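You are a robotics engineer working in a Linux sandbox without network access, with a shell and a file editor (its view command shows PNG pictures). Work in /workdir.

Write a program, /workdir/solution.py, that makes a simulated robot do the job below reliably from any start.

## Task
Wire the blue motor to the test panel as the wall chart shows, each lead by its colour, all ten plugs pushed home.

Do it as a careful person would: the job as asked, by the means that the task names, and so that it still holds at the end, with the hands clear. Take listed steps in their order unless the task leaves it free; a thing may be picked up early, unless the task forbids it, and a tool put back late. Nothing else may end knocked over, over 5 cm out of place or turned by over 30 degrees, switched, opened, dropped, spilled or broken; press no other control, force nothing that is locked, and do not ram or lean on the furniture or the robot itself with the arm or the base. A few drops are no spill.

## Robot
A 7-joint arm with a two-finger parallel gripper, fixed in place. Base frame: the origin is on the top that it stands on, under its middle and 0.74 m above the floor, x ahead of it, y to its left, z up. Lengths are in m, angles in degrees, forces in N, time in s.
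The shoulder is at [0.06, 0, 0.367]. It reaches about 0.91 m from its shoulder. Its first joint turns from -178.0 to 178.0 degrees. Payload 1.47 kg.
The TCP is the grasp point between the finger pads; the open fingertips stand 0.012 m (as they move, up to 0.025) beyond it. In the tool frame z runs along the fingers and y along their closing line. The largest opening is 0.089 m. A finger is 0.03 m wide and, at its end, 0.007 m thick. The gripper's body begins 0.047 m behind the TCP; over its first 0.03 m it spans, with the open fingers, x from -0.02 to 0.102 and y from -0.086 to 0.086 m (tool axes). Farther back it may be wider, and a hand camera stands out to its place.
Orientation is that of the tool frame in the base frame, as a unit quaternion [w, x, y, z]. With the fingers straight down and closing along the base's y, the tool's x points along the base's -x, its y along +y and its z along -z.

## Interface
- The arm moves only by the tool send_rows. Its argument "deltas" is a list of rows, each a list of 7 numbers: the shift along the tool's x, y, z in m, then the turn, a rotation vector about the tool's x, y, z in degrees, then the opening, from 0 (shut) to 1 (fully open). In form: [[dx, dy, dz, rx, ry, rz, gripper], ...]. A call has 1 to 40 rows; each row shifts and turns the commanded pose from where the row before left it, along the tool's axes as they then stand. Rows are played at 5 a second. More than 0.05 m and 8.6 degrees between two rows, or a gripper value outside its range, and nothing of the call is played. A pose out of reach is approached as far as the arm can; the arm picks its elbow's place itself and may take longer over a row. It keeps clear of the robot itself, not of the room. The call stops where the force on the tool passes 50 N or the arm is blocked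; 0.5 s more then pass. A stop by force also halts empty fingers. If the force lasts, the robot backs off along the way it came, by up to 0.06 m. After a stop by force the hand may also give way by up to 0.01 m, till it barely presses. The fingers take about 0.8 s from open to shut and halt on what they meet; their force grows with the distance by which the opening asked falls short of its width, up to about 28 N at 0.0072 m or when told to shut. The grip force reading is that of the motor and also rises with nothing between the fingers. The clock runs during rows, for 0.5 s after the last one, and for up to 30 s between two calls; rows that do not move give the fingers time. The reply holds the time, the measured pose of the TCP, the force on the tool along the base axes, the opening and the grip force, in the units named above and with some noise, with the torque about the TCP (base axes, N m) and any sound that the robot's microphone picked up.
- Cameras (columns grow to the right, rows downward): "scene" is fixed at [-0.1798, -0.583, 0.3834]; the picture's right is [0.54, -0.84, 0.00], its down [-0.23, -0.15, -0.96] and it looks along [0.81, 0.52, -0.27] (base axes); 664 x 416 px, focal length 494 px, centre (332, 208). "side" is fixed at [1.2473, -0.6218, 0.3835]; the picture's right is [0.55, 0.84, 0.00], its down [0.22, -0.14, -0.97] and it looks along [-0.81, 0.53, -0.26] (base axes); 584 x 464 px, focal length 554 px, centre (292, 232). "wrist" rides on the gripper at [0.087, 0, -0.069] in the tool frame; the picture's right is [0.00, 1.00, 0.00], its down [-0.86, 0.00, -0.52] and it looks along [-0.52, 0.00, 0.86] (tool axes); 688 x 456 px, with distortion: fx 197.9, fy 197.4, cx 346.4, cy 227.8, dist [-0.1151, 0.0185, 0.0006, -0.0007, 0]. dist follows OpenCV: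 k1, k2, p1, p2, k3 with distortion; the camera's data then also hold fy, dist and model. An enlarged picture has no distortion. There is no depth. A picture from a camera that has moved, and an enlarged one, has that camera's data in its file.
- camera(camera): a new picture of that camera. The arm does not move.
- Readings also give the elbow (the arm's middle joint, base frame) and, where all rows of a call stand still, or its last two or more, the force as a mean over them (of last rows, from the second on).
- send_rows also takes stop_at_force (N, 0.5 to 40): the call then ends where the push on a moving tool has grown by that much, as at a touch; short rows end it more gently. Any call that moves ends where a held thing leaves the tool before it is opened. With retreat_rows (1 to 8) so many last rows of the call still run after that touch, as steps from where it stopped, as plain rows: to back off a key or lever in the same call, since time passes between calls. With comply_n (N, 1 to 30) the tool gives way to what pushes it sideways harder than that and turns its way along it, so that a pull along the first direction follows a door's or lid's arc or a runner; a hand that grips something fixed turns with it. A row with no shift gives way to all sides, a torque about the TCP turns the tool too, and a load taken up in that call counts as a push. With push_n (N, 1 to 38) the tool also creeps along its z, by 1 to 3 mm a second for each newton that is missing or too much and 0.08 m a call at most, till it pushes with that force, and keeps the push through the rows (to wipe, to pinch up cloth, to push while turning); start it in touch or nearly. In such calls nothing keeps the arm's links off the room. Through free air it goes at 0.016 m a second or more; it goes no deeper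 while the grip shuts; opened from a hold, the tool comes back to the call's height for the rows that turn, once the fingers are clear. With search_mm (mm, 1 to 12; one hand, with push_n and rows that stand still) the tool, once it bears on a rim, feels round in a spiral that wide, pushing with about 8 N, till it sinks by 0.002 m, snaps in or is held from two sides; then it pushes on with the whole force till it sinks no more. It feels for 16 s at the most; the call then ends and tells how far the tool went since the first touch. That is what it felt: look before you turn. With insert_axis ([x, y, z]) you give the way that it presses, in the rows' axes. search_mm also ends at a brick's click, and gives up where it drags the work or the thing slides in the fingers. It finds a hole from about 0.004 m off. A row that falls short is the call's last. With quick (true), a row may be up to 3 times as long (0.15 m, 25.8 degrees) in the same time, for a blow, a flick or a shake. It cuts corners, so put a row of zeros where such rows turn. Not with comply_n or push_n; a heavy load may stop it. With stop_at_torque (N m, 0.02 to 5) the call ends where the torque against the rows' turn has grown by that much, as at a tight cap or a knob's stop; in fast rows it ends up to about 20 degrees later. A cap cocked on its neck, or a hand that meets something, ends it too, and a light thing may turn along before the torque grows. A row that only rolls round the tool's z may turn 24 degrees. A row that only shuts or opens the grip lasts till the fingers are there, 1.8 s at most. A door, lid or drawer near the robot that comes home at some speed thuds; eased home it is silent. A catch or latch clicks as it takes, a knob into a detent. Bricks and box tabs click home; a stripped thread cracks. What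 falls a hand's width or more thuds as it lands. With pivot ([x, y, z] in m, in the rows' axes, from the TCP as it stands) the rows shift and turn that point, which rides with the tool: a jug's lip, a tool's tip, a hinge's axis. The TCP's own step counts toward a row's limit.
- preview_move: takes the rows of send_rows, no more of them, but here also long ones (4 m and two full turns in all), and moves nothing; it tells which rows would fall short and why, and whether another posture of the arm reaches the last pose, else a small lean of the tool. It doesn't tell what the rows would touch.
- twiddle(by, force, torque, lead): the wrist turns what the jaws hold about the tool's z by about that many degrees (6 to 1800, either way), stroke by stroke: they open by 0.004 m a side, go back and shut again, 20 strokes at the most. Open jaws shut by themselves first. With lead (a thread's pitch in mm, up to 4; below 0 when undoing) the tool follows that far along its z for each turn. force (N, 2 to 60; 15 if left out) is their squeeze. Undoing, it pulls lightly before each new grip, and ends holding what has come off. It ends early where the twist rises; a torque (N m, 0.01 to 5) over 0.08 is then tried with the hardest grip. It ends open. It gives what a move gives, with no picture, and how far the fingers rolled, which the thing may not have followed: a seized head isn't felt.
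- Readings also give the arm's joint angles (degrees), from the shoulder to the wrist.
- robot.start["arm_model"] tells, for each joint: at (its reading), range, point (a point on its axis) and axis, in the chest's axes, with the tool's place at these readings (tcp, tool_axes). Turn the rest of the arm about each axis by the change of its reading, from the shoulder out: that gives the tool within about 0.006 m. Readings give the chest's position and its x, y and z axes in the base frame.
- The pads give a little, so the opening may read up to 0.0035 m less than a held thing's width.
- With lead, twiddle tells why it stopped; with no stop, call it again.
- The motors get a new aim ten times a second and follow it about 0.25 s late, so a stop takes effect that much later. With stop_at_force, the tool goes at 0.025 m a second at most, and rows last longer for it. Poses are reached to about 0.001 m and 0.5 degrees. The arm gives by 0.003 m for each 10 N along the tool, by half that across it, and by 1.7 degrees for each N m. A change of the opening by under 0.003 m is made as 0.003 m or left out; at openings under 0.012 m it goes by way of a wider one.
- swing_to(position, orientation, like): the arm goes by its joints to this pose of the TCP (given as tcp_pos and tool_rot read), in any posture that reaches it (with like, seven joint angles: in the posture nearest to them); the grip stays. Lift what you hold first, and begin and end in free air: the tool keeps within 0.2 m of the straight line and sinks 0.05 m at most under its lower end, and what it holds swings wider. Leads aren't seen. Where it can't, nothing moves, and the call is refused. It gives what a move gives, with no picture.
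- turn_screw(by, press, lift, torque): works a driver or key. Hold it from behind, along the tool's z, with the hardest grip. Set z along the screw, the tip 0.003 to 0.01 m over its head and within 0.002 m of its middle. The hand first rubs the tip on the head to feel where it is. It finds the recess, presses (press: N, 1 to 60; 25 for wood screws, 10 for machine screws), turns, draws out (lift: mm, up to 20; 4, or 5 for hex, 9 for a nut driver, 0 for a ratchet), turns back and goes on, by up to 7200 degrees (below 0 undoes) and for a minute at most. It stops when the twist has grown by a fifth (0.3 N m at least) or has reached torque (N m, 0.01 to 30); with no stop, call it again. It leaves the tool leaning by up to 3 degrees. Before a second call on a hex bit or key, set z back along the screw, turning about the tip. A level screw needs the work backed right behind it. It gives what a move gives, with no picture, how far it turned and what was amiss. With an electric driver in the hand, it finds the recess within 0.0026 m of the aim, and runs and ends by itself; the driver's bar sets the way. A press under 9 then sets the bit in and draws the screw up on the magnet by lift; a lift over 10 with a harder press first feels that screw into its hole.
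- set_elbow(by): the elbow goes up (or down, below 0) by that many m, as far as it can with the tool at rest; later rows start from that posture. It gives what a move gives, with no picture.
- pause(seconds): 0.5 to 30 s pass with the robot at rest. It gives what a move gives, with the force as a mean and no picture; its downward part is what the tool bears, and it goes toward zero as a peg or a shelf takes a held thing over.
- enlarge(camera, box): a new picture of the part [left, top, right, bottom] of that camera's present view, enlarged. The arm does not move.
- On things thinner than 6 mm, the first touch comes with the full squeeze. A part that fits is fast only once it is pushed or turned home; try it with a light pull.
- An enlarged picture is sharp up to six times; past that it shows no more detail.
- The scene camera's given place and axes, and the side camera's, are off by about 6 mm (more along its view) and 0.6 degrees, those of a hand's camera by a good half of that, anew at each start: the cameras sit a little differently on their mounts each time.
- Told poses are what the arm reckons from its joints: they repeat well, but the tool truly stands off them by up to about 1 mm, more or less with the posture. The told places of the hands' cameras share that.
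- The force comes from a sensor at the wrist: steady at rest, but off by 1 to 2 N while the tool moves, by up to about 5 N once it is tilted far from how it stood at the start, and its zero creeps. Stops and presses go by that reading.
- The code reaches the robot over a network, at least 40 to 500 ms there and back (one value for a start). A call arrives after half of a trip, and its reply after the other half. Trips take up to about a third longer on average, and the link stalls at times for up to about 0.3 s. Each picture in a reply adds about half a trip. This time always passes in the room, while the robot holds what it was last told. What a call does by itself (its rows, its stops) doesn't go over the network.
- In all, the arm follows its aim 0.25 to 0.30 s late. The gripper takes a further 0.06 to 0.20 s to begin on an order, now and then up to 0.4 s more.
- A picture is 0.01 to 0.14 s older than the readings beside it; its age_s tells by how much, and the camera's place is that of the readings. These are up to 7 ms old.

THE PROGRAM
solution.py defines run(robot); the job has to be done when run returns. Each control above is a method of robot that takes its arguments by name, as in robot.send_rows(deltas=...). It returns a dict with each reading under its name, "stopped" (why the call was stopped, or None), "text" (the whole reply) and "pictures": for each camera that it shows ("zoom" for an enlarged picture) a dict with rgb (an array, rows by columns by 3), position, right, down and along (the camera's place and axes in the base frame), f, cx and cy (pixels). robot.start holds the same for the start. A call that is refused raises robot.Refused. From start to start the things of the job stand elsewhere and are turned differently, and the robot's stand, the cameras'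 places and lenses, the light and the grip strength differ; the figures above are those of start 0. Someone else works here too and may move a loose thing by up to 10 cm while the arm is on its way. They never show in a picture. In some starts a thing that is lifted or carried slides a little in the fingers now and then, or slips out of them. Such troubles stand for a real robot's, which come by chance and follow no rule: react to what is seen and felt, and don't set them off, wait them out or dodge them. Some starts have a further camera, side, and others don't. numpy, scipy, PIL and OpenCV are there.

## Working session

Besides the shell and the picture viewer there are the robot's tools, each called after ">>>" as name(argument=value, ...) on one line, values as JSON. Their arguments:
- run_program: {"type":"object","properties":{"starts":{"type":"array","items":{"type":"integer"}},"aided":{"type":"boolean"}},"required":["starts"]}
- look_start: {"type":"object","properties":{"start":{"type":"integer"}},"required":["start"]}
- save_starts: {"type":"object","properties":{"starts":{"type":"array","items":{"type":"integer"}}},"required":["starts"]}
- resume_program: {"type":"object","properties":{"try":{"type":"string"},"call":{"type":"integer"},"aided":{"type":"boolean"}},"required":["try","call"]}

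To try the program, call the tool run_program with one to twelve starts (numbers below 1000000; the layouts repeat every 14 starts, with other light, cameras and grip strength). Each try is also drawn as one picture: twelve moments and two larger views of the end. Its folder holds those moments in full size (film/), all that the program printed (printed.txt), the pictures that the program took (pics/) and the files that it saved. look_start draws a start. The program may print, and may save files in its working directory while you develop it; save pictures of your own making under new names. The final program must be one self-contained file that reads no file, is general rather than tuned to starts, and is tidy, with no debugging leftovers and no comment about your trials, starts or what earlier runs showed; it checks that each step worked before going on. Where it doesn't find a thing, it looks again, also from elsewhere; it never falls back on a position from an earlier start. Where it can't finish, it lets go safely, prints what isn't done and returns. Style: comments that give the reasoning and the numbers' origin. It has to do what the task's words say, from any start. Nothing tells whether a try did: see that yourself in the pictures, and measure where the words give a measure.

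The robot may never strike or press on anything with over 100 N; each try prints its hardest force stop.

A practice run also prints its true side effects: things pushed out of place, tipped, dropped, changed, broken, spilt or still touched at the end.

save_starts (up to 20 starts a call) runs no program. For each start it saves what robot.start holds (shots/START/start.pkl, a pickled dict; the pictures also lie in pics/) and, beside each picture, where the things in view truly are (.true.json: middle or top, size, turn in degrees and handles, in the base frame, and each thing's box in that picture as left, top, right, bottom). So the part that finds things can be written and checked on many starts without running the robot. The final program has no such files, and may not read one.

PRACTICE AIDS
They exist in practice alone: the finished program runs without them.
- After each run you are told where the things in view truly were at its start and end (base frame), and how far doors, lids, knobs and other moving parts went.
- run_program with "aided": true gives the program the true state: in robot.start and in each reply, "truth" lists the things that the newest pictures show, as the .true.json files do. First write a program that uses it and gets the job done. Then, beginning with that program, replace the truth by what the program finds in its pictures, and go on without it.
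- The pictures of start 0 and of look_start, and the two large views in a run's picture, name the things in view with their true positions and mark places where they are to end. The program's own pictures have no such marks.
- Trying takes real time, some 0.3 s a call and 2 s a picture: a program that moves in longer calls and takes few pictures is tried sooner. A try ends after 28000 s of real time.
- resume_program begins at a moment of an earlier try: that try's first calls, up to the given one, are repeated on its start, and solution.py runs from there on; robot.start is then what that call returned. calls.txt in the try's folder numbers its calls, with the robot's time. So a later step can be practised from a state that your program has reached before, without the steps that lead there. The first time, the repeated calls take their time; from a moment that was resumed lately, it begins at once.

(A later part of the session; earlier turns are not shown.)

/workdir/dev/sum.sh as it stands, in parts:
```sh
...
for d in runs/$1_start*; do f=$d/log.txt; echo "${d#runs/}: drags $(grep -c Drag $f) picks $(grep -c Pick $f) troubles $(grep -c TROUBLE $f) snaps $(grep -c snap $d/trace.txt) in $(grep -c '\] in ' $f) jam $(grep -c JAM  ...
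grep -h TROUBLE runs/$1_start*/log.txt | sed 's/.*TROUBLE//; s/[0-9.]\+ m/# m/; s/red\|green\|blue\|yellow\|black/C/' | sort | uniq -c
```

```bash
cd /workdir; cat src/10_* src/20_* src/40_*
```

```text
# ------------------------------------------------------------------------------------- pictures

class Picture:
    """A picture and its camera. mount corrects the told camera: a shift and a turn in its axes."""

    def __init__(self, data, mount=None):
        self.data = data
        self.rgb = data["rgb"]
        self.height, self.width = self.rgb.shape[:2]
        self.focal = np.array([data["f"], data.get("fy", data["f"])], float)
        self.centre = np.array([data["cx"], data["cy"]], float)
        self.dist = np.array(data["dist"], float) if data.get("dist") is not None else None
        self.position = np.array(data["position"], float)
        self.axes = np.column_stack([data["right"], data["down"], data["along"]]).astype(float)
        if mount is not None:
            self.position = self.position + self.axes @ mount[:3]
            self.axes = self.axes @ turn(mount[3:])
        self.hidden = np.zeros((self.height, self.width), np.uint8)   # where the hand is in the way

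    def project(self, points):
        """Pixels of points; those behind the camera land far outside the picture."""
        local = (np.asarray(points, float) - self.position) @ self.axes
        depth = local[..., 2:]
        xy = np.where(depth > 1e-3, local[..., :2] / np.maximum(depth, 1e-3), 20.0)
        if self.dist is not None:
            k1, k2, p1, p2, k3 = self.dist
            x, y = xy[..., 0], xy[..., 1]
            r2 = x * x + y * y
            k = 1 + r2 * (k1 + r2 * (k2 + r2 * k3))
            xy = np.stack([x * k + 2 * p1 * x * y + p2 * (r2 + 2 * x * x),
                           y * k + p1 * (r2 + 2 * y * y) + 2 * p2 * x * y], -1)
        return xy * self.focal + self.centre

    def rays(self, pixels):
        xy = (np.asarray(pixels, float).reshape(-1, 2) - self.centre) / self.focal
        if self.dist is not None:
            xy = cv2.undistortPointsIter(xy[:, None], np.eye(3), self.dist, None, None,
                                         (cv2.TERM_CRITERIA_COUNT, 30, 0))[:, 0]
        return np.column_stack([xy, np.ones(len(xy))]) @ self.axes.T

    def on_plane(self, pixels, point, normal):
        """Where the pixels' rays meet a plane; NaN where they run away from it."""
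        rays = self.rays(pixels)
        reach = (np.asarray(point) - self.position) @ normal / (rays @ normal + 1e-12)
        return self.position + rays * np.where(reach > 0, reach, np.nan)[:, None]

    def at_level(self, pixels, z):
        return self.on_plane(pixels, z * UP, UP)

    def sample(self, points):
        """The colours seen at a grid of points, and which of them are in view."""
        pixels = np.clip(self.project(points), -1e4, 1e4).astype(np.float32)
        colours = cv2.remap(self.rgb.astype(np.float32), pixels, None, cv2.INTER_LINEAR)
        seen = cv2.remap(1 - self.hidden, pixels, None, cv2.INTER_NEAREST) > 0
        seen &= (pixels[..., 0] > 1) & (pixels[..., 0] < self.width - 2)
        seen &= (pixels[..., 1] > 1) & (pixels[..., 1] < self.height - 2)
        return colours, seen

    def outline(self, corners):
        """The mask of a convex solid given by its corners. What lies behind the camera is cut off."""
        depth = (corners - self.position) @ self.axes[:, 2] - 0.02
        cuts = [corners[i] + (corners[j] - corners[i]) * depth[i] / (depth[i] - depth[j])
                for i in np.flatnonzero(depth > 0) for j in np.flatnonzero(depth <= 0)]
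        mask = np.zeros((self.height, self.width), np.uint8)
        if np.any(depth > 0):
            pixels = self.project(np.array([*corners[depth > 0], *cuts])).astype(np.float32)
            frame = np.array([(0, 0), (self.width, 0), (self.width, self.height), (0, self.height)], np.float32)
            area, part = cv2.intersectConvexConvex(cv2.convexHull(pixels), frame)
            if area > 0:
                cv2.fillConvexPoly(mask, np.round(part).astype(np.int32), 1)
        return mask


def grid(origin, first, second, first_range, second_range, step):
    """Points of a plane: the columns run along first, the rows along second."""
    a = np.arange(first_range[0], first_range[1] + step / 2, step)
    b = np.arange(second_range[0], second_range[1] + step / 2, step)
    return origin + a[None, :, None] * first + b[:, None, None] * second


def box_corners(ranges):
    return np.array(list(itertools.product(*ranges)), float)


def disc(diameter):
    size = int(diameter) // 2 * 2 + 1
    return cv2.getStructuringElement(cv2.MORPH_ELLIPSE, (size, size))


def largest_part(mask):
    count, labels, stats, _ = cv2.connectedComponentsWithStats(mask.astype(np.uint8))
    return labels == 1 + np.argmax(stats[1:, cv2.CC_STAT_AREA]) if count > 1 else labels > 0


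def parts_over(mask, area):
    _, labels, stats, _ = cv2.connectedComponentsWithStats(mask)
    return (mask > 0) & (stats[:, cv2.CC_STAT_AREA] > area)[labels]


def log_colour(rgb, floor=10):
    """In logarithms a colour cast or a shadow is a constant to subtract; the floor keeps the
    grain of dark pixels from passing for colour."""
    return np.log(np.asarray(rgb, np.float32) + floor)


def warmth(logs):
    """Yellow against blue: the bench top has more of it than anything else of its size."""
    return (logs[..., 0] + logs[..., 1]) / 2 - logs[..., 2]


# ------------------------------------------------------------------------------------ the bench

@dataclass
class Bench:
    """The work's frame: centre lies among the leads; seen by someone who faces the wall, inward
    runs to the wall and along to the right."""
    centre: np.ndarray
    yaw: float

    @property
    def inward(self):
        return heading(self.yaw)

    @property
    def along(self):
        return heading(self.yaw - np.pi / 2)

    def point(self, along, inward, z):
        return at_height(self.centre + along * self.along + inward * self.inward, z)


def find_bench(picture):
    """A rough Bench from an overview, or None: the leads are thin coloured lines on the warm bench
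    top and lie along it, and the big blue motor stands on the wall's side of them."""
    ground = log_colour(cv2.medianBlur(picture.rgb, 21))
    contrast = log_colour(cv2.GaussianBlur(picture.rgb, (0, 0), 0.7)) - ground
    warm = warmth(ground)
    bench_warmth = np.percentile(warm, 96)
    top = largest_part(warm > bench_warmth - 0.12)
    top = cv2.erode(cv2.morphologyEx(top.astype(np.uint8), cv2.MORPH_CLOSE, disc(15)), disc(5)) > 0
    leads = []
    for channel, least in ((0, 0.30), (1, 0.14), (2, 0.25)):
        others = np.delete(contrast, channel, axis=2).max(axis=2)
        rows, columns = np.nonzero(top & (contrast[..., channel] - others > least))
        if len(rows) < 25:
            continue
        points = picture.at_level(np.column_stack([columns, rows]), CABLE_RADIUS)
        points = points[np.linalg.norm(points, axis=1) < 1.05]
        # One point for each 0.01 m, so that the end nearer to the camera weighs no more.
        cells = np.unique(np.round(points / 0.01), axis=0) * 0.01
        if len(cells) >= 15:
            cells = cells[np.linalg.norm(cells - np.median(cells, axis=0), axis=1) < 0.33]
        if len(cells) >= 15:
            leads.append(cells)
    if len(leads) < 2:
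        return None
    centre = np.mean([cells.mean(axis=0) for cells in leads], axis=0)
    spread = sum(np.cov(cells[:, :2].T) for cells in leads)
    sizes, directions = np.linalg.eigh(spread)
    if sizes[1] < 0.08 ** 2 * len(leads) or sizes[0] > 0.25 * sizes[1]:
        return None
    rows, columns = np.nonzero((warm < bench_warmth - 0.62) & (ground[..., 1] > ground[..., 0] + 0.15))
    if len(rows) < 100:
        return None
    motor = picture.at_level(np.column_stack([columns, rows]), 0.09)
    motor = motor[np.linalg.norm(motor - centre, axis=1) < 0.45]
    if len(motor) < 100:
        return None
    inward = np.append(directions[:, 0], 0.0)
    inward *= np.sign((np.median(motor, axis=0) - centre) @ inward)
    return Bench(at_height(centre, 0.0), yaw_of(inward))


# ---------------------------------------------------------------------- the panel and the motor

@dataclass(eq=False)
class Device:
    """A row of five sockets: centre is the middle one, yaw points into the face."""
    centre: np.ndarray
    yaw: float
    name: str = "device"
    blueness: float = 0.0
    lettering: np.ndarray = None
    nudges: int = 0

    @property
    def inward(self):
        return heading(self.yaw)

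    @property
    def along(self):
        return heading(self.yaw - np.pi / 2)

    def socket(self, index):
        return self.centre + (index - 2) * SOCKET_PITCH * self.along

    @property
    def sockets(self):
        return np.array([self.socket(index) for index in range(5)])

    @property
    def label_plate(self):
        return self.from_local(box_corners(((-0.10, 0.10), (0, 0), (0.035, 0.107))))

    @property
    def boxes(self):
        """Its solid as ranges along, inward and up: the motor is a terminal box, a drum and a shaft."""
        if self.name == "panel":
            return [((-0.102, 0.102), (0.0, 0.150), (0.0, DEVICE_TOP))]
        return [((-0.098, 0.098), (0.0, 0.045), (0.034, 0.107)),
                ((-0.094, 0.125), (0.030, 0.175), (0.0, DEVICE_TOP)),
                ((-0.126, -0.094), (0.090, 0.120), (0.058, 0.084))]

    def from_local(self, points):
        return at_height(self.centre, 0.0) + np.asarray(points) @ np.array([self.along, self.inward, UP])

    def to_local(self, points):
        return (points - at_height(self.centre, 0.0)) @ np.array([self.along, self.inward, UP]).T


def dark_ellipses(picture):
    """The middles of the dark ellipses on light ground that could be socket rings."""
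    grey = cv2.GaussianBlur(picture.rgb.astype(np.float32).mean(axis=2), (0, 0), 0.8)
    paper = cv2.dilate(grey, np.ones((61, 61), np.uint8))
    contours, family = cv2.findContours((grey < 0.58 * paper).astype(np.uint8), cv2.RETR_CCOMP, cv2.CHAIN_APPROX_NONE)
    found = []
    for contour, (_, _, _, parent) in zip(contours, family[0] if contours else []):
        if parent >= 0 or len(contour) < 24:
            continue
        middle, axes, angle = cv2.fitEllipse(contour)
        place = picture.at_level(middle, SOCKET_HEIGHT)[0]
        if not np.all(np.isfinite(place)) or min(axes) < 5:
            continue
        expected = 2 * RING_RADIUS * picture.focal[0] / ((place - picture.position) @ picture.axes[:, 2])
        offsets = (contour[:, 0] - middle) @ turn(UP * angle * DEG)[:2, :2]
        misfit = (np.linalg.norm(2 * offsets / axes, axis=1) - 1) * min(axes) / 2
        if 0.65 < max(axes) / expected < 1.7 and np.std(misfit) < 0.3 + 0.006 * min(axes):
            found.append(middle)
    return np.array(found).reshape(-1, 2)


def find_devices(picture):
    """Every row of five rings that lie a socket pitch apart at the sockets' height."""
    places = picture.at_level(dark_ellipses(picture), SOCKET_HEIGHT) if picture.rgb.size else []
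    devices = []
    for first, last in itertools.combinations(places, 2):
        if abs(np.linalg.norm(last - first) / (4 * SOCKET_PITCH) - 1) > 0.10:
            continue
        row = np.linspace(first, last, 5)
        if np.linalg.norm(row[:, None] - places, axis=2).min(axis=1).max() < 0.004:
            inward = np.cross(UP, last - first)
            devices.append(Device(row[2], yaw_of(inward * np.sign(inward @ (row[2] - picture.position)))))
    return devices


def find_ring(picture, socket, device, reach=0.007):
    """The middle of the ring near socket, on the device's face, or None. The ring's outer edge is
    sought along rays, so that a part of it is enough when a plug or a finger hides the rest."""
    step = 0.0002
    angles = np.arange(72) * 5 * DEG
    spokes = np.cos(angles)[:, None] * device.along + np.sin(angles)[:, None] * UP
    # First the best place for the whole edge, then a circle through the edge itself.
    span = (-RING_RADIUS - reach - 0.003, RING_RADIUS + reach + 0.003)
    points = grid(socket, device.along, UP, span, span, step)
    colours, _ = picture.sample(points)
    grey = colours.mean(axis=2)
    paper = np.percentile(grey, 90)
    half = int((RING_RADIUS + 0.0025) / step)
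    radius = np.hypot(*np.mgrid[-half:half + 1, -half:half + 1]) * step - RING_RADIUS
    rim = np.where(np.abs(radius) < 0.002, np.sign(radius), 0).astype(np.float32)
    rim[rim > 0] /= (rim > 0).sum()
    rim[rim < 0] /= (rim < 0).sum()
    score = cv2.matchTemplate(np.minimum(grey / paper, 0.8).astype(np.float32), rim, cv2.TM_CCORR)
    row, column = np.unravel_index(np.argmax(score), score.shape)
    middle = points[row + half, column + half]
    radii = RING_RADIUS + np.arange(-0.002, 0.00201, 0.0001)
    colours, _ = picture.sample(middle + radii[None, :, None] * spokes[:, None])
    grey = colours.mean(axis=2)
    inner, outer = grey[:, :8].mean(axis=1), grey[:, -8:].mean(axis=1)
    clear = (inner < 0.5 * outer) & (outer > 0.45 * paper) & (np.ptp(grey[:, :8], axis=1) < 0.15 * outer)
    clear &= np.ptp(grey[:, -8:], axis=1) < 0.2 * outer
    if clear.sum() < 14:
        return None
    light = np.clip((grey - inner[:, None]) / np.maximum(outer - inner, 1)[:, None], 0, 1)
    edge = radii[-1] + 0.00005 - 0.0001 * light.sum(axis=1) - RING_RADIUS
    flat = np.column_stack([np.cos(angles), np.sin(angles)])[clear]
    # The last unknown is the blur's share of the radius, held small where only an arc is seen.
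    fit = least_squares(lambda x: np.r_[flat @ x[:2] + x[2] - edge[clear], 2 * x[2]], np.zeros(3),
                        loss="soft_l1", f_scale=0.00015, x_scale=0.001)
    if np.median(np.abs(fit.fun)) > 0.0003:
        return None
    return middle + fit.x[0] * device.along + fit.x[1] * UP


def ring_pixels(picture, device):
    """The pixels of all five rings of a device, or None."""
    rings = [find_ring(picture, socket, device) for socket in device.sockets]
    return None if any(ring is None for ring in rings) else picture.project(rings)


def calibrate(devices, sightings):
    """Fits the devices' places and the hand camera's mount to (picture, device, pixels) sightings
    from several sides. Moves the devices there; returns the mount and the mean misfit."""
    def fitted(x):
        return [Device(np.array([*x[7 + 3 * i:9 + 3 * i], x[6]]), x[9 + 3 * i]) for i in range(len(devices))]

    def misfits(x):
        models, errors = fitted(x), []
        for picture, device, pixels in sightings:
            camera, model = Picture(picture.data, x[:6]), models[devices.index(device)]
            depth = (model.centre - camera.position) @ camera.axes[:, 2]
            errors.append((camera.project(model.sockets) - pixels).ravel() * depth / camera.focal[0])
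        return np.concatenate(errors)

    def weighed(x):
        # The mount is off by about 4 mm and 0.4 degrees, the arm's reckoning by up to 1 mm.
        return np.r_[misfits(x) / 0.0007, x[:3] / 0.004, x[3:6] / (0.4 * DEG), (x[6] - SOCKET_HEIGHT) / 0.0004]

    start = np.r_[np.zeros(6), SOCKET_HEIGHT, np.ravel([[*d.centre[:2], d.yaw] for d in devices])]
    x = least_squares(weighed, start, x_scale=0.001).x
    for device, model in zip(devices, fitted(x)):
        device.centre, device.yaw = model.centre, model.yaw
    return x[:6], float(np.sqrt(np.mean(misfits(x) ** 2)))


def blueness(picture, device):
    """How blue the top of the thing behind a row of sockets is."""
    colours, _ = picture.sample(grid(device.from_local([0, 0.09, 0.125]), device.along, device.inward,
                                     (-0.05, 0.05), (-0.02, 0.02), 0.004))
    return -float(np.median(warmth(log_colour(colours))))


def lettering(picture, device, beside=0.0, over=0.0):
    """The strip of letters over a device's sockets in grey, widened by the margins, and which of it
    is in view. Plugs do not hide it from above, so the device is known again by it."""
    points = grid(device.centre, device.along, UP, (-0.085 - beside, 0.085 + beside), (0.012 - over, 0.038 + over), 0.001)
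    colours, seen = picture.sample(points)
    return cv2.GaussianBlur(colours.mean(axis=2), (0, 0), 1.0), seen


def lettering_likeness(picture, device):
    """1 if the letters are where they should be, about 0.5 if they are 0.003 m off; None if too
    few of them are in view."""
    grey, seen = lettering(picture, device)
    if seen.mean() < 0.3:
        return None
    return float(unit(grey[seen] - grey[seen].mean()) @ unit(device.lettering[seen] - device.lettering[seen].mean()))


def find_again(picture, device):
    """A device that may have been shifted by 0.1 m and turned by 40 degrees, or None."""
    def moved(along, inward, turned):
        return replace(device, centre=device.centre + along * device.along + inward * device.inward, yaw=device.yaw + turned)

    guesses = []
    for inward, turned in itertools.product(np.arange(-0.13, 0.131, 0.008), np.arange(-40, 41, 4) * DEG):
        guess = moved(0.0, inward, turned)
        scores = cv2.matchTemplate(lettering(picture, guess, 0.11, 0.005)[0], device.lettering, cv2.TM_CCOEFF_NORMED)
        aside = np.unravel_index(np.argmax(scores), scores.shape)[1] * 0.001 - 0.11
        guesses.append((scores.max(), aside * np.cos(turned), inward + aside * np.sin(turned), turned))
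    start = np.array(max(guesses)[1:])
    fit = minimize(lambda x: -(lettering_likeness(picture, moved(*x)) or 0.0), start, method="Nelder-Mead",
                   options={"initial_simplex": start + np.r_[np.zeros((1, 3)), np.diag([0.002, 0.004, 2 * DEG])]})
    return moved(*fit.x) if -fit.fun > 0.7 else None
```

```bash
cd /workdir; cat src/50_* src/60_*; cat dev/build.sh dev/sum.sh; grep -c "ring None" runs/0[12][09]_start*/log.txt | grep -v ":0"; grep -h "TROUBLE" runs/0[12][09]_start*/log.txt | sed 's/.*TROUBLE//; s/red\|green\|blue\|yellow\|black/C/; s/[0-9.]\+ m/X/' | sort | uniq -c
```

```text
# ------------------------------------------------------------------------------------ the chart

def on_paper(colours, reach):
    """Colours as parts of the paper's, which is the lightest within reach pixels."""
    window = np.ones((reach, reach), np.uint8)
    paper = cv2.morphologyEx(cv2.GaussianBlur(colours, (0, 0), 1.5), cv2.MORPH_CLOSE, window)
    return colours / np.maximum(cv2.blur(paper, (reach // 2, reach // 2)), 1)


def glyph(colours):
    """The label in the middle of an upright patch as a small picture of fixed size, or None.
    Marks that run out of the patch belong to the neighbours."""
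    grey = colours.mean(axis=2)
    ink, paper = np.percentile(grey, [3, 85])
    if ink > 0.6 * paper:
        return None
    dark = np.clip((paper - grey) / (paper - ink), 0, 1)
    count, marks, stats, _ = cv2.connectedComponentsWithStats((dark > 0.55).astype(np.uint8))
    height, width = grey.shape
    whole = [i for i, (x, y, w, h, _) in enumerate(stats[1:], 1)
             if x > 0 and y > 0 and x + w < width and y + h < height and h > 0.4 * height]
    if not whole:
        return None
    rows, columns = np.nonzero(np.isin(marks, whole))
    label = dark[rows.min():rows.max() + 1, columns.min():columns.max() + 1].astype(np.float32)
    label = cv2.GaussianBlur(cv2.resize(label, (28, 36), interpolation=cv2.INTER_AREA), (0, 0), 1.0)
    label = label.ravel() - label.mean()
    return label / np.linalg.norm(label)


def socket_labels(picture, device):
    """The glyphs over a device's sockets, or None. They stand 0.013 to 0.037 m over them."""
    labels = [glyph(picture.sample(grid(socket, device.along, -UP, (-0.0165, 0.0165), (-0.0395, -0.0100), 0.0003))[0])
              for socket in device.sockets]
    return None if any(label is None for label in labels) else labels


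def ink_colour(part):
    """The name of an ink from the part of the paper's light that it returns."""
    red, green, blue = part
    if max(part) < 0.35 and np.ptp(part) < 0.12:
        return "black"
    if min(red, green) > 1.8 * blue and green > 0.6 * red:
        return "yellow"
    return COLOURS[int(np.argmax(part))]


def chart_rows(picture, bench):
    """From the top down, the colour of each bar on the chart and the glyphs left and right of it.
    A bar ends in two blocks, which are thicker than any letter's stroke."""
    # The wall's distance is only a guess; it sets the scale, and sizes are tested loosely.
    step = 0.001
    points = grid(bench.point(0, 0.42, 0), bench.along, -UP, (-0.38, 0.38), (-0.42, 0.04), step)
    colours, seen = picture.sample(points)
    part = on_paper(colours, 61)
    ink = ((part.min(axis=2) < 0.55) & seen).astype(np.uint8)
    count, marks, stats, middles = cv2.connectedComponentsWithStats(cv2.morphologyEx(ink, cv2.MORPH_OPEN, disc(13)))
    blocks = {colour: [] for colour in COLOURS}
    for i, (_, _, width, height, area) in enumerate(stats[1:], 1):
        if 18 < width < 50 and 13 < height < 36 and width > height and area > 0.7 * width * height:
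            blocks[ink_colour(np.median(part[marks == i], axis=0))].append(middles[i])
    bars = {}
    for colour, found in blocks.items():
        pairs = [(a, b) for a, b in itertools.permutations(found, 2)
                 if 120 < b[0] - a[0] < 300 and abs(b[1] - a[1]) < 0.2 * (b[0] - a[0])
                 and ink[tuple(np.round(np.linspace(a, b, 40)).astype(int).T[::-1])].mean() > 0.95]
        if len(pairs) == 1:
            bars[colour] = pairs[0]
    if len(bars) < 4:
        return []
    # The blocks form two columns of evenly spaced rows, which takes the slant out of the letters.
    order = sorted(bars, key=lambda colour: bars[colour][0][1])
    flat = np.array([(side, row) for row in range(len(bars)) for side in (0, 1)], np.float32)
    ends = np.array([bars[colour] for colour in order], np.float32).reshape(-1, 2)
    slant, _ = cv2.findHomography(flat, ends)
    if slant is None or np.abs(cv2.perspectiveTransform(flat[None], slant)[0] - ends).max() > 4:
        return []
    rows = []
    for row, colour in enumerate(order):
        # The labels' middles lie 0.29 of a bar's length beyond its blocks.
        patches = [np.dstack(np.meshgrid(middle + np.linspace(-0.17, 0.17, 110), row + np.linspace(-0.6, 0.6, 90)))
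                   for middle in (-0.29, 1.29)]
        pair = [glyph(cv2.remap(colours, cv2.perspectiveTransform(patch.astype(np.float32), slant), None, cv2.INTER_LINEAR))
                for patch in patches]
        if all(label is not None for label in pair):
            rows.append((colour, pair))
    return rows


def match_labels(wanted, labels):
    """For each glyph of a chart's column the index of its socket, then those left over, and how sure
    that is: chart and devices are lettered alike, so each glyph must be most like its partner."""
    likeness = np.array(wanted) @ np.array(labels).T
    rows, partners = linear_sum_assignment(-likeness)
    own = likeness[rows, partners]
    likeness[rows, partners] = -1
    sureness = float(min(own.min() - 0.6, (own - likeness.max(axis=1)).min()))
    return [*map(int, partners), *set(range(5)).difference(partners)], sureness


def read_chart(picture, bench, devices, labels):
    """{colour: [(device, socket index), (device, socket index)]}, or None if it can't be read. A
    device may hide part of the last row; that lead then belongs in the two sockets left over."""
    seen = chart_rows(picture, bench)
    for rows in (seen, seen[:4]) if len(seen) >= 4 else ():
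        colours = [colour for colour, _ in rows]
        colours += set(COLOURS).difference(colours)
        for order in ((0, 1), (1, 0)):
            matches = [match_labels([pair[column] for _, pair in rows], labels[i]) for column, i in enumerate(order)]
            if min(sureness for _, sureness in matches) > 0.02:
                return {colour: [(devices[i], partners[row]) for i, (partners, _) in zip(order, matches)]
                        for row, colour in enumerate(colours)}
    return None

# ------------------------------------------------------------------------------------ the leads

@dataclass
class Plug:
    """A plug that lies on the bench; yaw is where its pin points."""
    colour: str
    centre: np.ndarray
    yaw: float
    likeness: float = 1.0

    def point(self, ahead):
        return self.centre + ahead * heading(self.yaw)


def plug_silhouette(ahead, aside, slant):
    """Which points of the level through a plug's axis its coloured part covers, for a camera whose
    rays go slant (ahead, aside) for each unit that they fall."""
    covered = np.zeros(np.broadcast(ahead, aside).shape, bool)
    for rise in np.linspace(-0.95, 0.95, 11) * PLUG_RADIUS:
        radius = np.interp(ahead - rise * slant[0], [PLUG_END, PLUG_REAR, PLUG_REAR + 1e-4, PLUG_FRONT],
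                           [0.0030, 0.0052, PLUG_RADIUS, PLUG_RADIUS], left=0, right=0)
        covered |= np.hypot(aside - rise * slant[1], rise) < radius
    return covered


def lead_colours(contrast, step):
    """How much each pixel is red, green, blue, yellow, dark grey and part of a thin black line: 0
    on the bench, 1 where it is half lead, as measured on the leads. contrast is the pixel's log
    colour less the bench's. A shadow gets warmer as it deepens, which tells it from a black plug,
    gleams and all; the black cable's tint is smeared by the camera, but no shadow is as dark and thin."""
    red, green, blue = np.moveaxis(contrast, -1, 0)
    dark = -contrast.max(axis=-1)
    line = cv2.morphologyEx(dark, cv2.MORPH_TOPHAT, disc(0.010 / step))
    return np.stack([(red - np.maximum(green, blue)) / 0.42,
                     np.minimum((green - red) / 0.25, (green - blue) / 0.10),
                     np.minimum((blue - green) / 0.33, (blue - red) / 0.50),
                     np.minimum(green - blue, red - blue) / 0.42,
                     np.minimum((blue - red + 0.13 * dark) / 0.18, 0.8 + dark / 0.6),
                     np.minimum(dark / 0.7, line / 0.45)])


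class LeadMap:
    """A part of the bench as seen from above, on the level of origin. Its columns run
    towards yaw and its rows to the left of that. solids are the corners of what hides the bench."""

    def __init__(self, pictures, solids, origin, yaw, ranges, step):
        self.step, self.camera = step, pictures[0].position
        self.directions = np.array([heading(yaw), heading(yaw + np.pi / 2)])
        self.points = grid(origin, *self.directions, *ranges, step)
        self.seen = np.zeros(self.points.shape[:2], bool)
        self.top = np.zeros_like(self.seen)
        scores = np.zeros((6, *self.seen.shape), np.float32)
        for picture in pictures:
            for corners in solids:
                picture.hidden |= picture.outline(corners)
            colours, seen = picture.sample(self.points)
            if seen.sum() * step ** 2 < 0.002:
                continue
            ground, top = self._ground(colours, seen)
            contrast = log_colour(cv2.GaussianBlur(colours, (0, 0), 0.0005 / step), 1) - ground
            scores[:, seen] = lead_colours(contrast, step)[:, seen]
            self.seen |= seen
            self.top |= top
        # The bench top is convex, so what it encloses belongs to it, seen or not.
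        top = np.zeros(self.seen.shape, np.uint8)
        if self.top.any():
            cv2.fillConvexPoly(top, cv2.convexHull(cv2.findNonZero(self.top.astype(np.uint8))), 1)
        self.top = top > 0
        self.inside = ndimage.distance_transform_edt(np.pad(top, 1))[1:-1, 1:-1] * step
        near_top = ndimage.distance_transform_edt(~self.top) * step < 0.025
        self.bare = self.seen & (scores[:4].max(axis=0) < 0.5) & (scores[4:].max(axis=0) < 0.7)
        best = scores[:4].argmax(axis=0)
        self.masks = {colour: self._tidy((scores[i] > 1) & (best == i) & near_top) for i, colour in enumerate(COLOURS[:4])}
        coloured = np.any(list(self.masks.values()), axis=0)
        # The blurred rim of a blue or green lead has the tint of a black one.
        grey = (scores[4] > 1) & (cv2.dilate(coloured.astype(np.uint8), disc(0.004 / step)) == 0)
        # A blurred black cable is dark enough in its middle only, so its flanks are added. Right
        # beside a plug a shadow is as dark as that.
        line = ndimage.binary_dilation(scores[5] > 1, mask=scores[5] > 0.6)
        self.thick = cv2.morphologyEx((coloured | grey).astype(np.uint8), cv2.MORPH_OPEN, disc(0.008 / step))
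        black = grey | (line & ~coloured & (cv2.dilate(self.thick, disc(0.012 / step)) == 0))
        self.masks["black"] = self._tidy(black & (self.inside > 0.002))

    def _ground(self, colours, seen):
        """The bench's own log colour at each pixel, shadows included, and where the bench is."""
        shrink = 0.002 / self.step
        small = cv2.resize(colours, None, fx=1 / shrink, fy=1 / shrink, interpolation=cv2.INTER_NEAREST)
        known = cv2.resize(seen.astype(np.uint8), small.shape[1::-1], interpolation=cv2.INTER_NEAREST) > 0
        logs = log_colour(small, 1)
        tint = logs - logs.mean(axis=2, keepdims=True)
        # The bench is 0.14 yellower than the floor, and fills more of a picture than the leads do.
        yellowness = cv2.blur(logs[..., 1] - logs[..., 2], (3, 3))
        lighter = known & (yellowness > np.percentile(yellowness[known], 75) - 0.07)
        lighter &= logs.mean(axis=2) >= np.percentile(logs.mean(axis=2)[lighter], 40)
        bare = known & (np.linalg.norm(tint - np.median(tint[lighter], axis=0), axis=2) < 0.075)
        # Leads are left out, and so are the lines of shadow beside them.
        light = np.where(bare, logs.mean(axis=2), 0).astype(np.float32)
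        bare &= light > cv2.dilate(light, disc(9)) - 0.22
        weight = cv2.GaussianBlur(bare.astype(np.float32), (0, 0), 5)
        ground = cv2.GaussianBlur(logs * bare[..., None], (0, 0), 5) + 1e-3 * np.median(logs[lighter], axis=0)
        ground /= weight[..., None] + 1e-3
        wide = parts_over(cv2.morphologyEx(bare.astype(np.uint8), cv2.MORPH_OPEN, disc(5)), 100)
        top = largest_part(cv2.dilate(wide.astype(np.uint8), disc(15))) & wide
        size = colours.shape[1::-1]
        return cv2.resize(ground, size), cv2.resize(top.astype(np.uint8), size, interpolation=cv2.INTER_NEAREST) > 0

    def _tidy(self, mask):
        """Fills in gleams, and drops what is thinner than a cable, shorter than 0.01 m or far
        thicker than two plugs."""
        mask = cv2.morphologyEx(mask.astype(np.uint8), cv2.MORPH_CLOSE, disc(0.003 / self.step))
        mask = cv2.morphologyEx(mask, cv2.MORPH_OPEN, disc(0.002 / self.step))
        core = ndimage.distance_transform_edt(mask) * self.step > 0.017
        if core.any():
            mask[ndimage.distance_transform_edt(~core) * self.step < 0.028] = 0
        return parts_over(mask, 0.01 * 2 * CABLE_RADIUS / self.step ** 2)

    def pixels(self, points):
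        return (points - self.points[0, 0]) @ self.directions.T / self.step

    def read(self, layer, points):
        """A layer's values at a grid of points; 0 beyond the map."""
        pixels = self.pixels(points).astype(np.float32)
        pixels = pixels.reshape(-1, pixels.shape[-2] if pixels.ndim > 1 else 1, 2)
        return cv2.remap(np.asarray(layer, np.float32), pixels, None, cv2.INTER_LINEAR).reshape(points.shape[:-1])

    def plugs(self):
        """The plugs of each colour, likeliest first."""
        return {colour: self._find_plugs(colour) for colour in COLOURS}

    def pins(self):
        """Where the pins of each colour's plugs are. They mirror the bench, so they are drawn in."""
        pins = {colour: np.zeros(self.seen.shape, np.uint8) for colour in COLOURS}
        for plug in itertools.chain(*self.plugs.values()):
            ends = [self.pixels(plug.point(ahead)).round().astype(int).tolist() for ahead in (PLUG_FRONT, PLUG_TIP - 0.002)]
            cv2.line(pins[plug.colour], *ends, 1, round(0.004 / self.step))
        return {colour: mask > 0 for colour, mask in pins.items()}

    def covered_by(self, colours):
        covered = np.zeros_like(self.seen)
        for colour in colours:
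            covered |= self.masks[colour] | self.pins[colour]
        return covered

    def _find_plugs(self, colour):
        """Plugs are thick places that have a plug's outline."""
        thick = cv2.morphologyEx(self.masks[colour].astype(np.uint8), cv2.MORPH_OPEN, disc(0.008 / self.step))
        count, parts = cv2.connectedComponents(thick)
        evidence = self._evidence(colour)
        fits = [self._fit(colour, evidence, self.points[parts == i].mean(axis=0)) for i in range(1, count)]
        found = []
        for plug in sorted(fits, key=lambda plug: -plug.likeness):
            if plug.likeness > 0.5 and all(np.linalg.norm(plug.centre - other.centre) > 0.012 for other in found):
                found.append(plug)
        return found

    def proudness(self, colour, socket, yaw):
        """How far the plug in a socket stands off the face, or None if none is in it."""
        evidence = self._evidence(colour)
        fits = [self._match(Plug(colour, socket - (PLUG_FRONT + gap) * heading(yaw), yaw), yaw, evidence, self.step, 0.003)
                for gap in (0.0, 0.006, 0.012)]
        plug = max(fits, key=lambda fit: fit.likeness)
        return float((socket - plug.point(PLUG_FRONT)) @ heading(yaw)) if plug.likeness > 0.45 else None

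    def _evidence(self, colour):
        """What speaks for a plug's inside and against its outside. A gleam, another lead or a
        hidden place may be part of the plug, so it counts neither way."""
        mask = self.masks[colour]
        return [cv2.GaussianBlur(layer.astype(np.float32), (0, 0), 0.8)
                for layer in (np.where(mask, 1, np.where(self.bare, -1, 0)), mask)]

    def _fit(self, colour, evidence, centre):
        plug = Plug(colour, centre, 0.0)
        for yaws, step, reach in ((np.arange(-180, 180, 10), 0.001, 0.016), (np.arange(-8, 9), self.step, 0.003)):
            fits = [self._match(plug, plug.yaw + yaw * DEG, evidence, step, reach) for yaw in yaws]
            plug = max(fits, key=lambda fit: fit.likeness)
        return plug

    def _match(self, plug, yaw, evidence, step, reach):
        """The best place for a plug that points towards yaw. Its likeness is 1 if its colour fills
        its outline and runs on behind it, but is not found beside it or ahead of it."""
        frame = np.array([heading(yaw), heading(yaw + np.pi / 2)])
        ray = plug.centre - self.camera
        ahead, aside = np.arange(-0.044, 0.044, step), np.arange(-0.013, 0.0131, step)
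        covered = plug_silhouette(ahead[None], aside[:, None], frame @ ray / -ray[2])
        band = (cv2.dilate(covered.astype(np.uint8), disc(0.008 / step)) > 0) & ~covered & (ahead > PLUG_END + 0.004)
        behind, before = (ends & ~covered & (np.abs(aside[:, None]) < 0.002) for ends in (ahead < 0, ahead > 0))
        templates = (0.9 * covered / covered.sum(),
                     0.1 * behind / behind.sum() - 0.2 * before / before.sum() - 0.6 * band / band.sum())
        shifts = np.arange(-round(reach / step), round(reach / step) + 1) * step
        patch = grid(plug.centre, *frame, (ahead[0] + shifts[0], ahead[-1] + shifts[-1]),
                     (aside[0] + shifts[0], aside[-1] + shifts[-1]), step)
        scores = sum(cv2.matchTemplate(self.read(layer, patch), template.astype(np.float32), cv2.TM_CCORR)
                     for layer, template in zip(evidence, templates))
        row, column = np.unravel_index(np.argmax(scores), scores.shape)
        return Plug(plug.colour, plug.centre + np.array([shifts[column], shifts[row]]) @ frame, wrap(yaw),
                    float(scores[row, column]))

    def width_free(self, colour, point, yaw, span, own):
        """How far it is to the nearest lead on either side of a line through point, over a span of
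        the line. Up to own from the line, the colour's own lead is what is to be gripped."""
        aside = np.arange(-0.030, 0.0301, 0.0005)
        points = grid(point, heading(yaw), heading(yaw + np.pi / 2), span, (aside[0], aside[-1]), 0.0005)
        mine = self.read(self.covered_by([colour]), points) > 0.5
        taken = (self.read(self.covered_by(COLOURS), points) > 0.5) & ~(mine & (np.abs(aside) < own)[:, None])
        # A lead that is in the way shows over 0.004 m at least; less is a speck or a shadow.
        return float(np.abs(aside[taken.sum(axis=1) >= 8]).min(initial=0.030))

    def cable(self, colour, start):
        """The lead's middle line, a point every 0.005 m, from its point nearest to start to its
        farthest. It jumps the gaps where other leads cross it. None if hardly any of it is seen."""
        pixels = self.points[self.masks[colour]]
        if len(pixels) * self.step ** 2 < 0.03 * 2 * CABLE_RADIUS:
            return None
        nodes = np.unique(np.round(pixels / 0.003), axis=0) * 0.003
        gaps = cKDTree(nodes).sparse_distance_matrix(cKDTree(nodes), 0.04).tocsr()
        _, groups = connected_components(gaps)
        main = np.flatnonzero(groups == np.bincount(groups).argmax())
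        first = main[np.argmin(np.linalg.norm(nodes[main] - start, axis=1))]
        # A jump costs more than its length, so that the line keeps to the cable where it can.
        gaps.data *= 1 + np.clip(gaps.data / 0.005 - 1, 0, 3)
        costs, previous = dijkstra(gaps, indices=first, return_predecessors=True)
        chain = [main[np.argmax(costs[main])]]
        while chain[-1] != first:
            chain.append(previous[chain[-1]])
        line = resampled(nodes[chain[::-1]], 0.005)
        if len(line) < 6:
            return None
        near = cKDTree(pixels).query_ball_point(line, 0.006)
        line = np.array([pixels[found].mean(axis=0) if found else point for point, found in zip(line, near)])
        return resampled(ndimage.gaussian_filter1d(line, 1.0, axis=0, mode="nearest"), 0.005)


def resampled(line, step):
    lengths = np.r_[0, np.cumsum(np.linalg.norm(np.diff(line, axis=0), axis=1))]
    return np.column_stack([np.interp(np.arange(0, lengths[-1] + 1e-9, step), lengths, column) for column in line.T])


#!/bin/bash
# builds dev/lib.py (all of src) and solution.py (src + optional extra files)
cd /workdir; cat src/*.py > dev/lib.py; cat src/*.py "$@" > solution.py; python3 -m py_compile solution.py && rm -rf __pycache__
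#!/bin/bash
cd /workdir
for d in runs/$1_start*; do f=$d/log.txt; echo "${d#runs/}: drags $(grep -c Drag $f) picks $(grep -c Pick $f) troubles $(grep -c TROUBLE $f) snaps $(grep -c snap $d/trace.txt) in $(grep -c '\] in ' $f) jam $(grep -c JAM $f) boot $(grep -c boot $f) reloc $(grep -c relocated $f) caught $(grep -c caught $f) snag $(grep -c snagged $f) thud $(grep -c thud $d/trace.txt) maxgap $(grep inspect $f | tail -2 | grep -o ': [-0-9.N]*' | tr -d ': ' | sort -g | tail -1)"; done
grep -h TROUBLE runs/$1_start*/log.txt | sed 's/.*TROUBLE//; s/[0-9.]\+ m/# m/; s/red\|green\|blue\|yellow\|black/C/' | sort | uniq -c
runs/010_start1/log.txt:1
     18  the C cable is not where it was
      1  the C plug at the panel did not get into its socket
     13  the C plug can't be taken as it lies
     13  the C plug is not where it was
     30  the fingers came down on something
      4  the fingers came down on something, X over the bench
      1  the pin missed the hole
```

```bash
cd /workdir; grep -c "not where" runs/01[5-9]_start*/log.txt runs/020*/log.txt | grep -v ":0"; grep -h "relocated" runs/01[5-9]_start*/log.txt runs/020*/log.txt; grep -v "letters\|step\|ring\|picked\|miss\|push [0-9]\| in 0" runs/020_start61/log.txt | cut -c1-120
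```

```text
runs/015_start25/log.txt:1
[27 t40] relocated panel [-0.0003 -0.0005  0.062 ] 0.0
[36 t61] relocated panel [ 0.0001 -0.0003  0.062 ] -0.0
[45 t81] relocated panel [0.0002 0.0001 0.062 ] -0.1
[71 t139] relocated motor [ 0.0006 -0.0005  0.062 ] -0.1
[25 t38] relocated panel [0.0003 0.0013 0.062 ] 0.3
[34 t60] relocated panel [-0.0002 -0.0015  0.062 ] -0.3
[43 t82] relocated panel [0.0003 0.     0.062 ] 0.0
[48 t68] relocated panel [0.0014 0.0006 0.0621] 0.8
[48 t68] relocated panel [0.0017 0.0009 0.062 ] 0.8
[50 t67] relocated panel [0.0011 0.0007 0.062 ] 0.7
[50 t68] relocated panel [0.0116 0.0098 0.062 ] 6.7
[78 t113] relocated panel [0.0131 0.0093 0.062 ] 6.6
[26 t46] relocated panel [0.0147 0.0102 0.062 ] 7.1
[27 t45] relocated panel [0.0049 0.0026 0.062 ] 2.4
[36 t68] relocated panel [0.0073 0.0047 0.062 ] 3.5
[18 t23] nudge panel [0]
[23 t35] nudged [0.2522 0.3446 0.0732] [ 0.3 -0.7 -0.4]
[27 t45] relocated panel [0.0049 0.0026 0.062 ] 2.4
[27 t45] nudge panel [0]
[32 t58] nudged [0.2517 0.3577 0.08  ] [ 0.  -0.6 -0.4]
[36 t68] relocated panel [0.0073 0.0047 0.062 ] 3.5
[39 t72] order ['green', 'blue', 'yellow', 'black', 'red']
[39 t72] yellow Drag plug [0.317 0.262] [-0.078 -0.078] -3 
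[55 t108] the green plug at the motor Pick
[87 t167] green Drag cable [0.336 0.39 ] [ 0.145 -0.039] 0 
[94 t178] TROUBLE the fingers came down on something
[99 t191] green Drag RAKE [0.19  0.257] [ 0.035 -0.035] 0 
[111 t215] green Drag plug [0.223 0.261] [ 0.015 -0.026] 5 
[129 t251] blue Drag plug [0.47  0.506] [0.026 0.015] 13 
[146 t286] green Drag cable [0.252 0.259] [ 0.025 -0.043] 19 
[164 t322] yellow Drag plug [0.234 0.183] [-0.008 -0.029] 26 
[181 t357] the green plug at the panel Pick
[186 t367] TROUBLE the green plug can't be taken as it lies
[192 t381] the green plug at the panel Pick
[197 t391] TROUBLE the green plug can't be taken as it lies
[203 t404] black Drag plug [0.553 0.451] [0.021 0.021] 0 
[219 t438] green Drag plug [0.267 0.193] [-0.015 -0.026] -11 
[238 t475] black Drag plug [0.573 0.473] [-0.021 -0.021] 2 
[255 t510] black Drag cable [0.53 0.41] [0.015 0.026] -7 
[273 t546] green Drag cable [0.284 0.26 ] [ 0.069 -0.04 ] 0 
[291 t582] black Drag cable [0.511 0.392] [-0.035  0.035] 0 
[310 t622] green Drag plug [0.249 0.146] [0.008 0.029] -9 
[317 t635] TROUBLE the fingers came down on something
[323 t650] black Drag plug [0.551 0.489] [ 0.029 -0.008] 12 
[329 t662] TROUBLE the fingers came down on something
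[334 t675] green Drag plug [0.25  0.146] [0.008 0.029] -9 
[341 t688] TROUBLE the fingers came down on something
[347 t704] the blue plug at the panel Pick
[377 t754] blue Drag plug [0.497 0.508] [0.008 0.029] 34 
[394 t788] the blue plug at the motor Pick
[425 t836] the yellow plug at the panel Pick
[459 t891] yellow Drag plug [0.49  0.455] [ 0.   -0.05] 0 
[475 t924] the yellow plug at the motor Pick
[512 t979] the black plug at the motor Pick
[547 t1033] black Drag plug [0.282 0.156] [-0.043  0.025] -34 HIGH
[554 t1046] TROUBLE the fingers came down on something
[560 t1061] black Drag plug [0.27  0.136] [-0.069  0.04 ] -54 HIGH
[567 t1073] TROUBLE the fingers came down on something
[573 t1088] black Drag plug [0.283 0.157] [-0.043  0.025] -34 HIGH
[580 t1101] TROUBLE the fingers came down on something
[586 t1116] red Drag plug [0.343 0.206] [0.029 0.008] -9 
[603 t1150] black Drag plug [0.271 0.136] [0.03 0.  ] 14 
[610 t1164] TROUBLE the fingers came down on something
[616 t1179] black Drag plug [0.271 0.135] [0.03 0.  ] 14 
[634 t1214] the black plug at the panel Pick
[668 t1272] the red plug at the panel Pick
[710 t1338] the red plug at the motor Pick
[742 t1392] green Drag cable [0.287 0.184] [-0.015 -0.026] 5 
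[759 t1425] the green plug at the panel Pick
[791 t1480] inspect panel {'green': 1.5, 'blue': 1.5, 'yellow': 1.5, 'black': 0.5, 'red': 1.5}
[793 t1483] inspect motor {'green': 1.5, 'blue': 1.0, 'yellow': 1.5, 'black': 1.0, 'red': 1.0}
```

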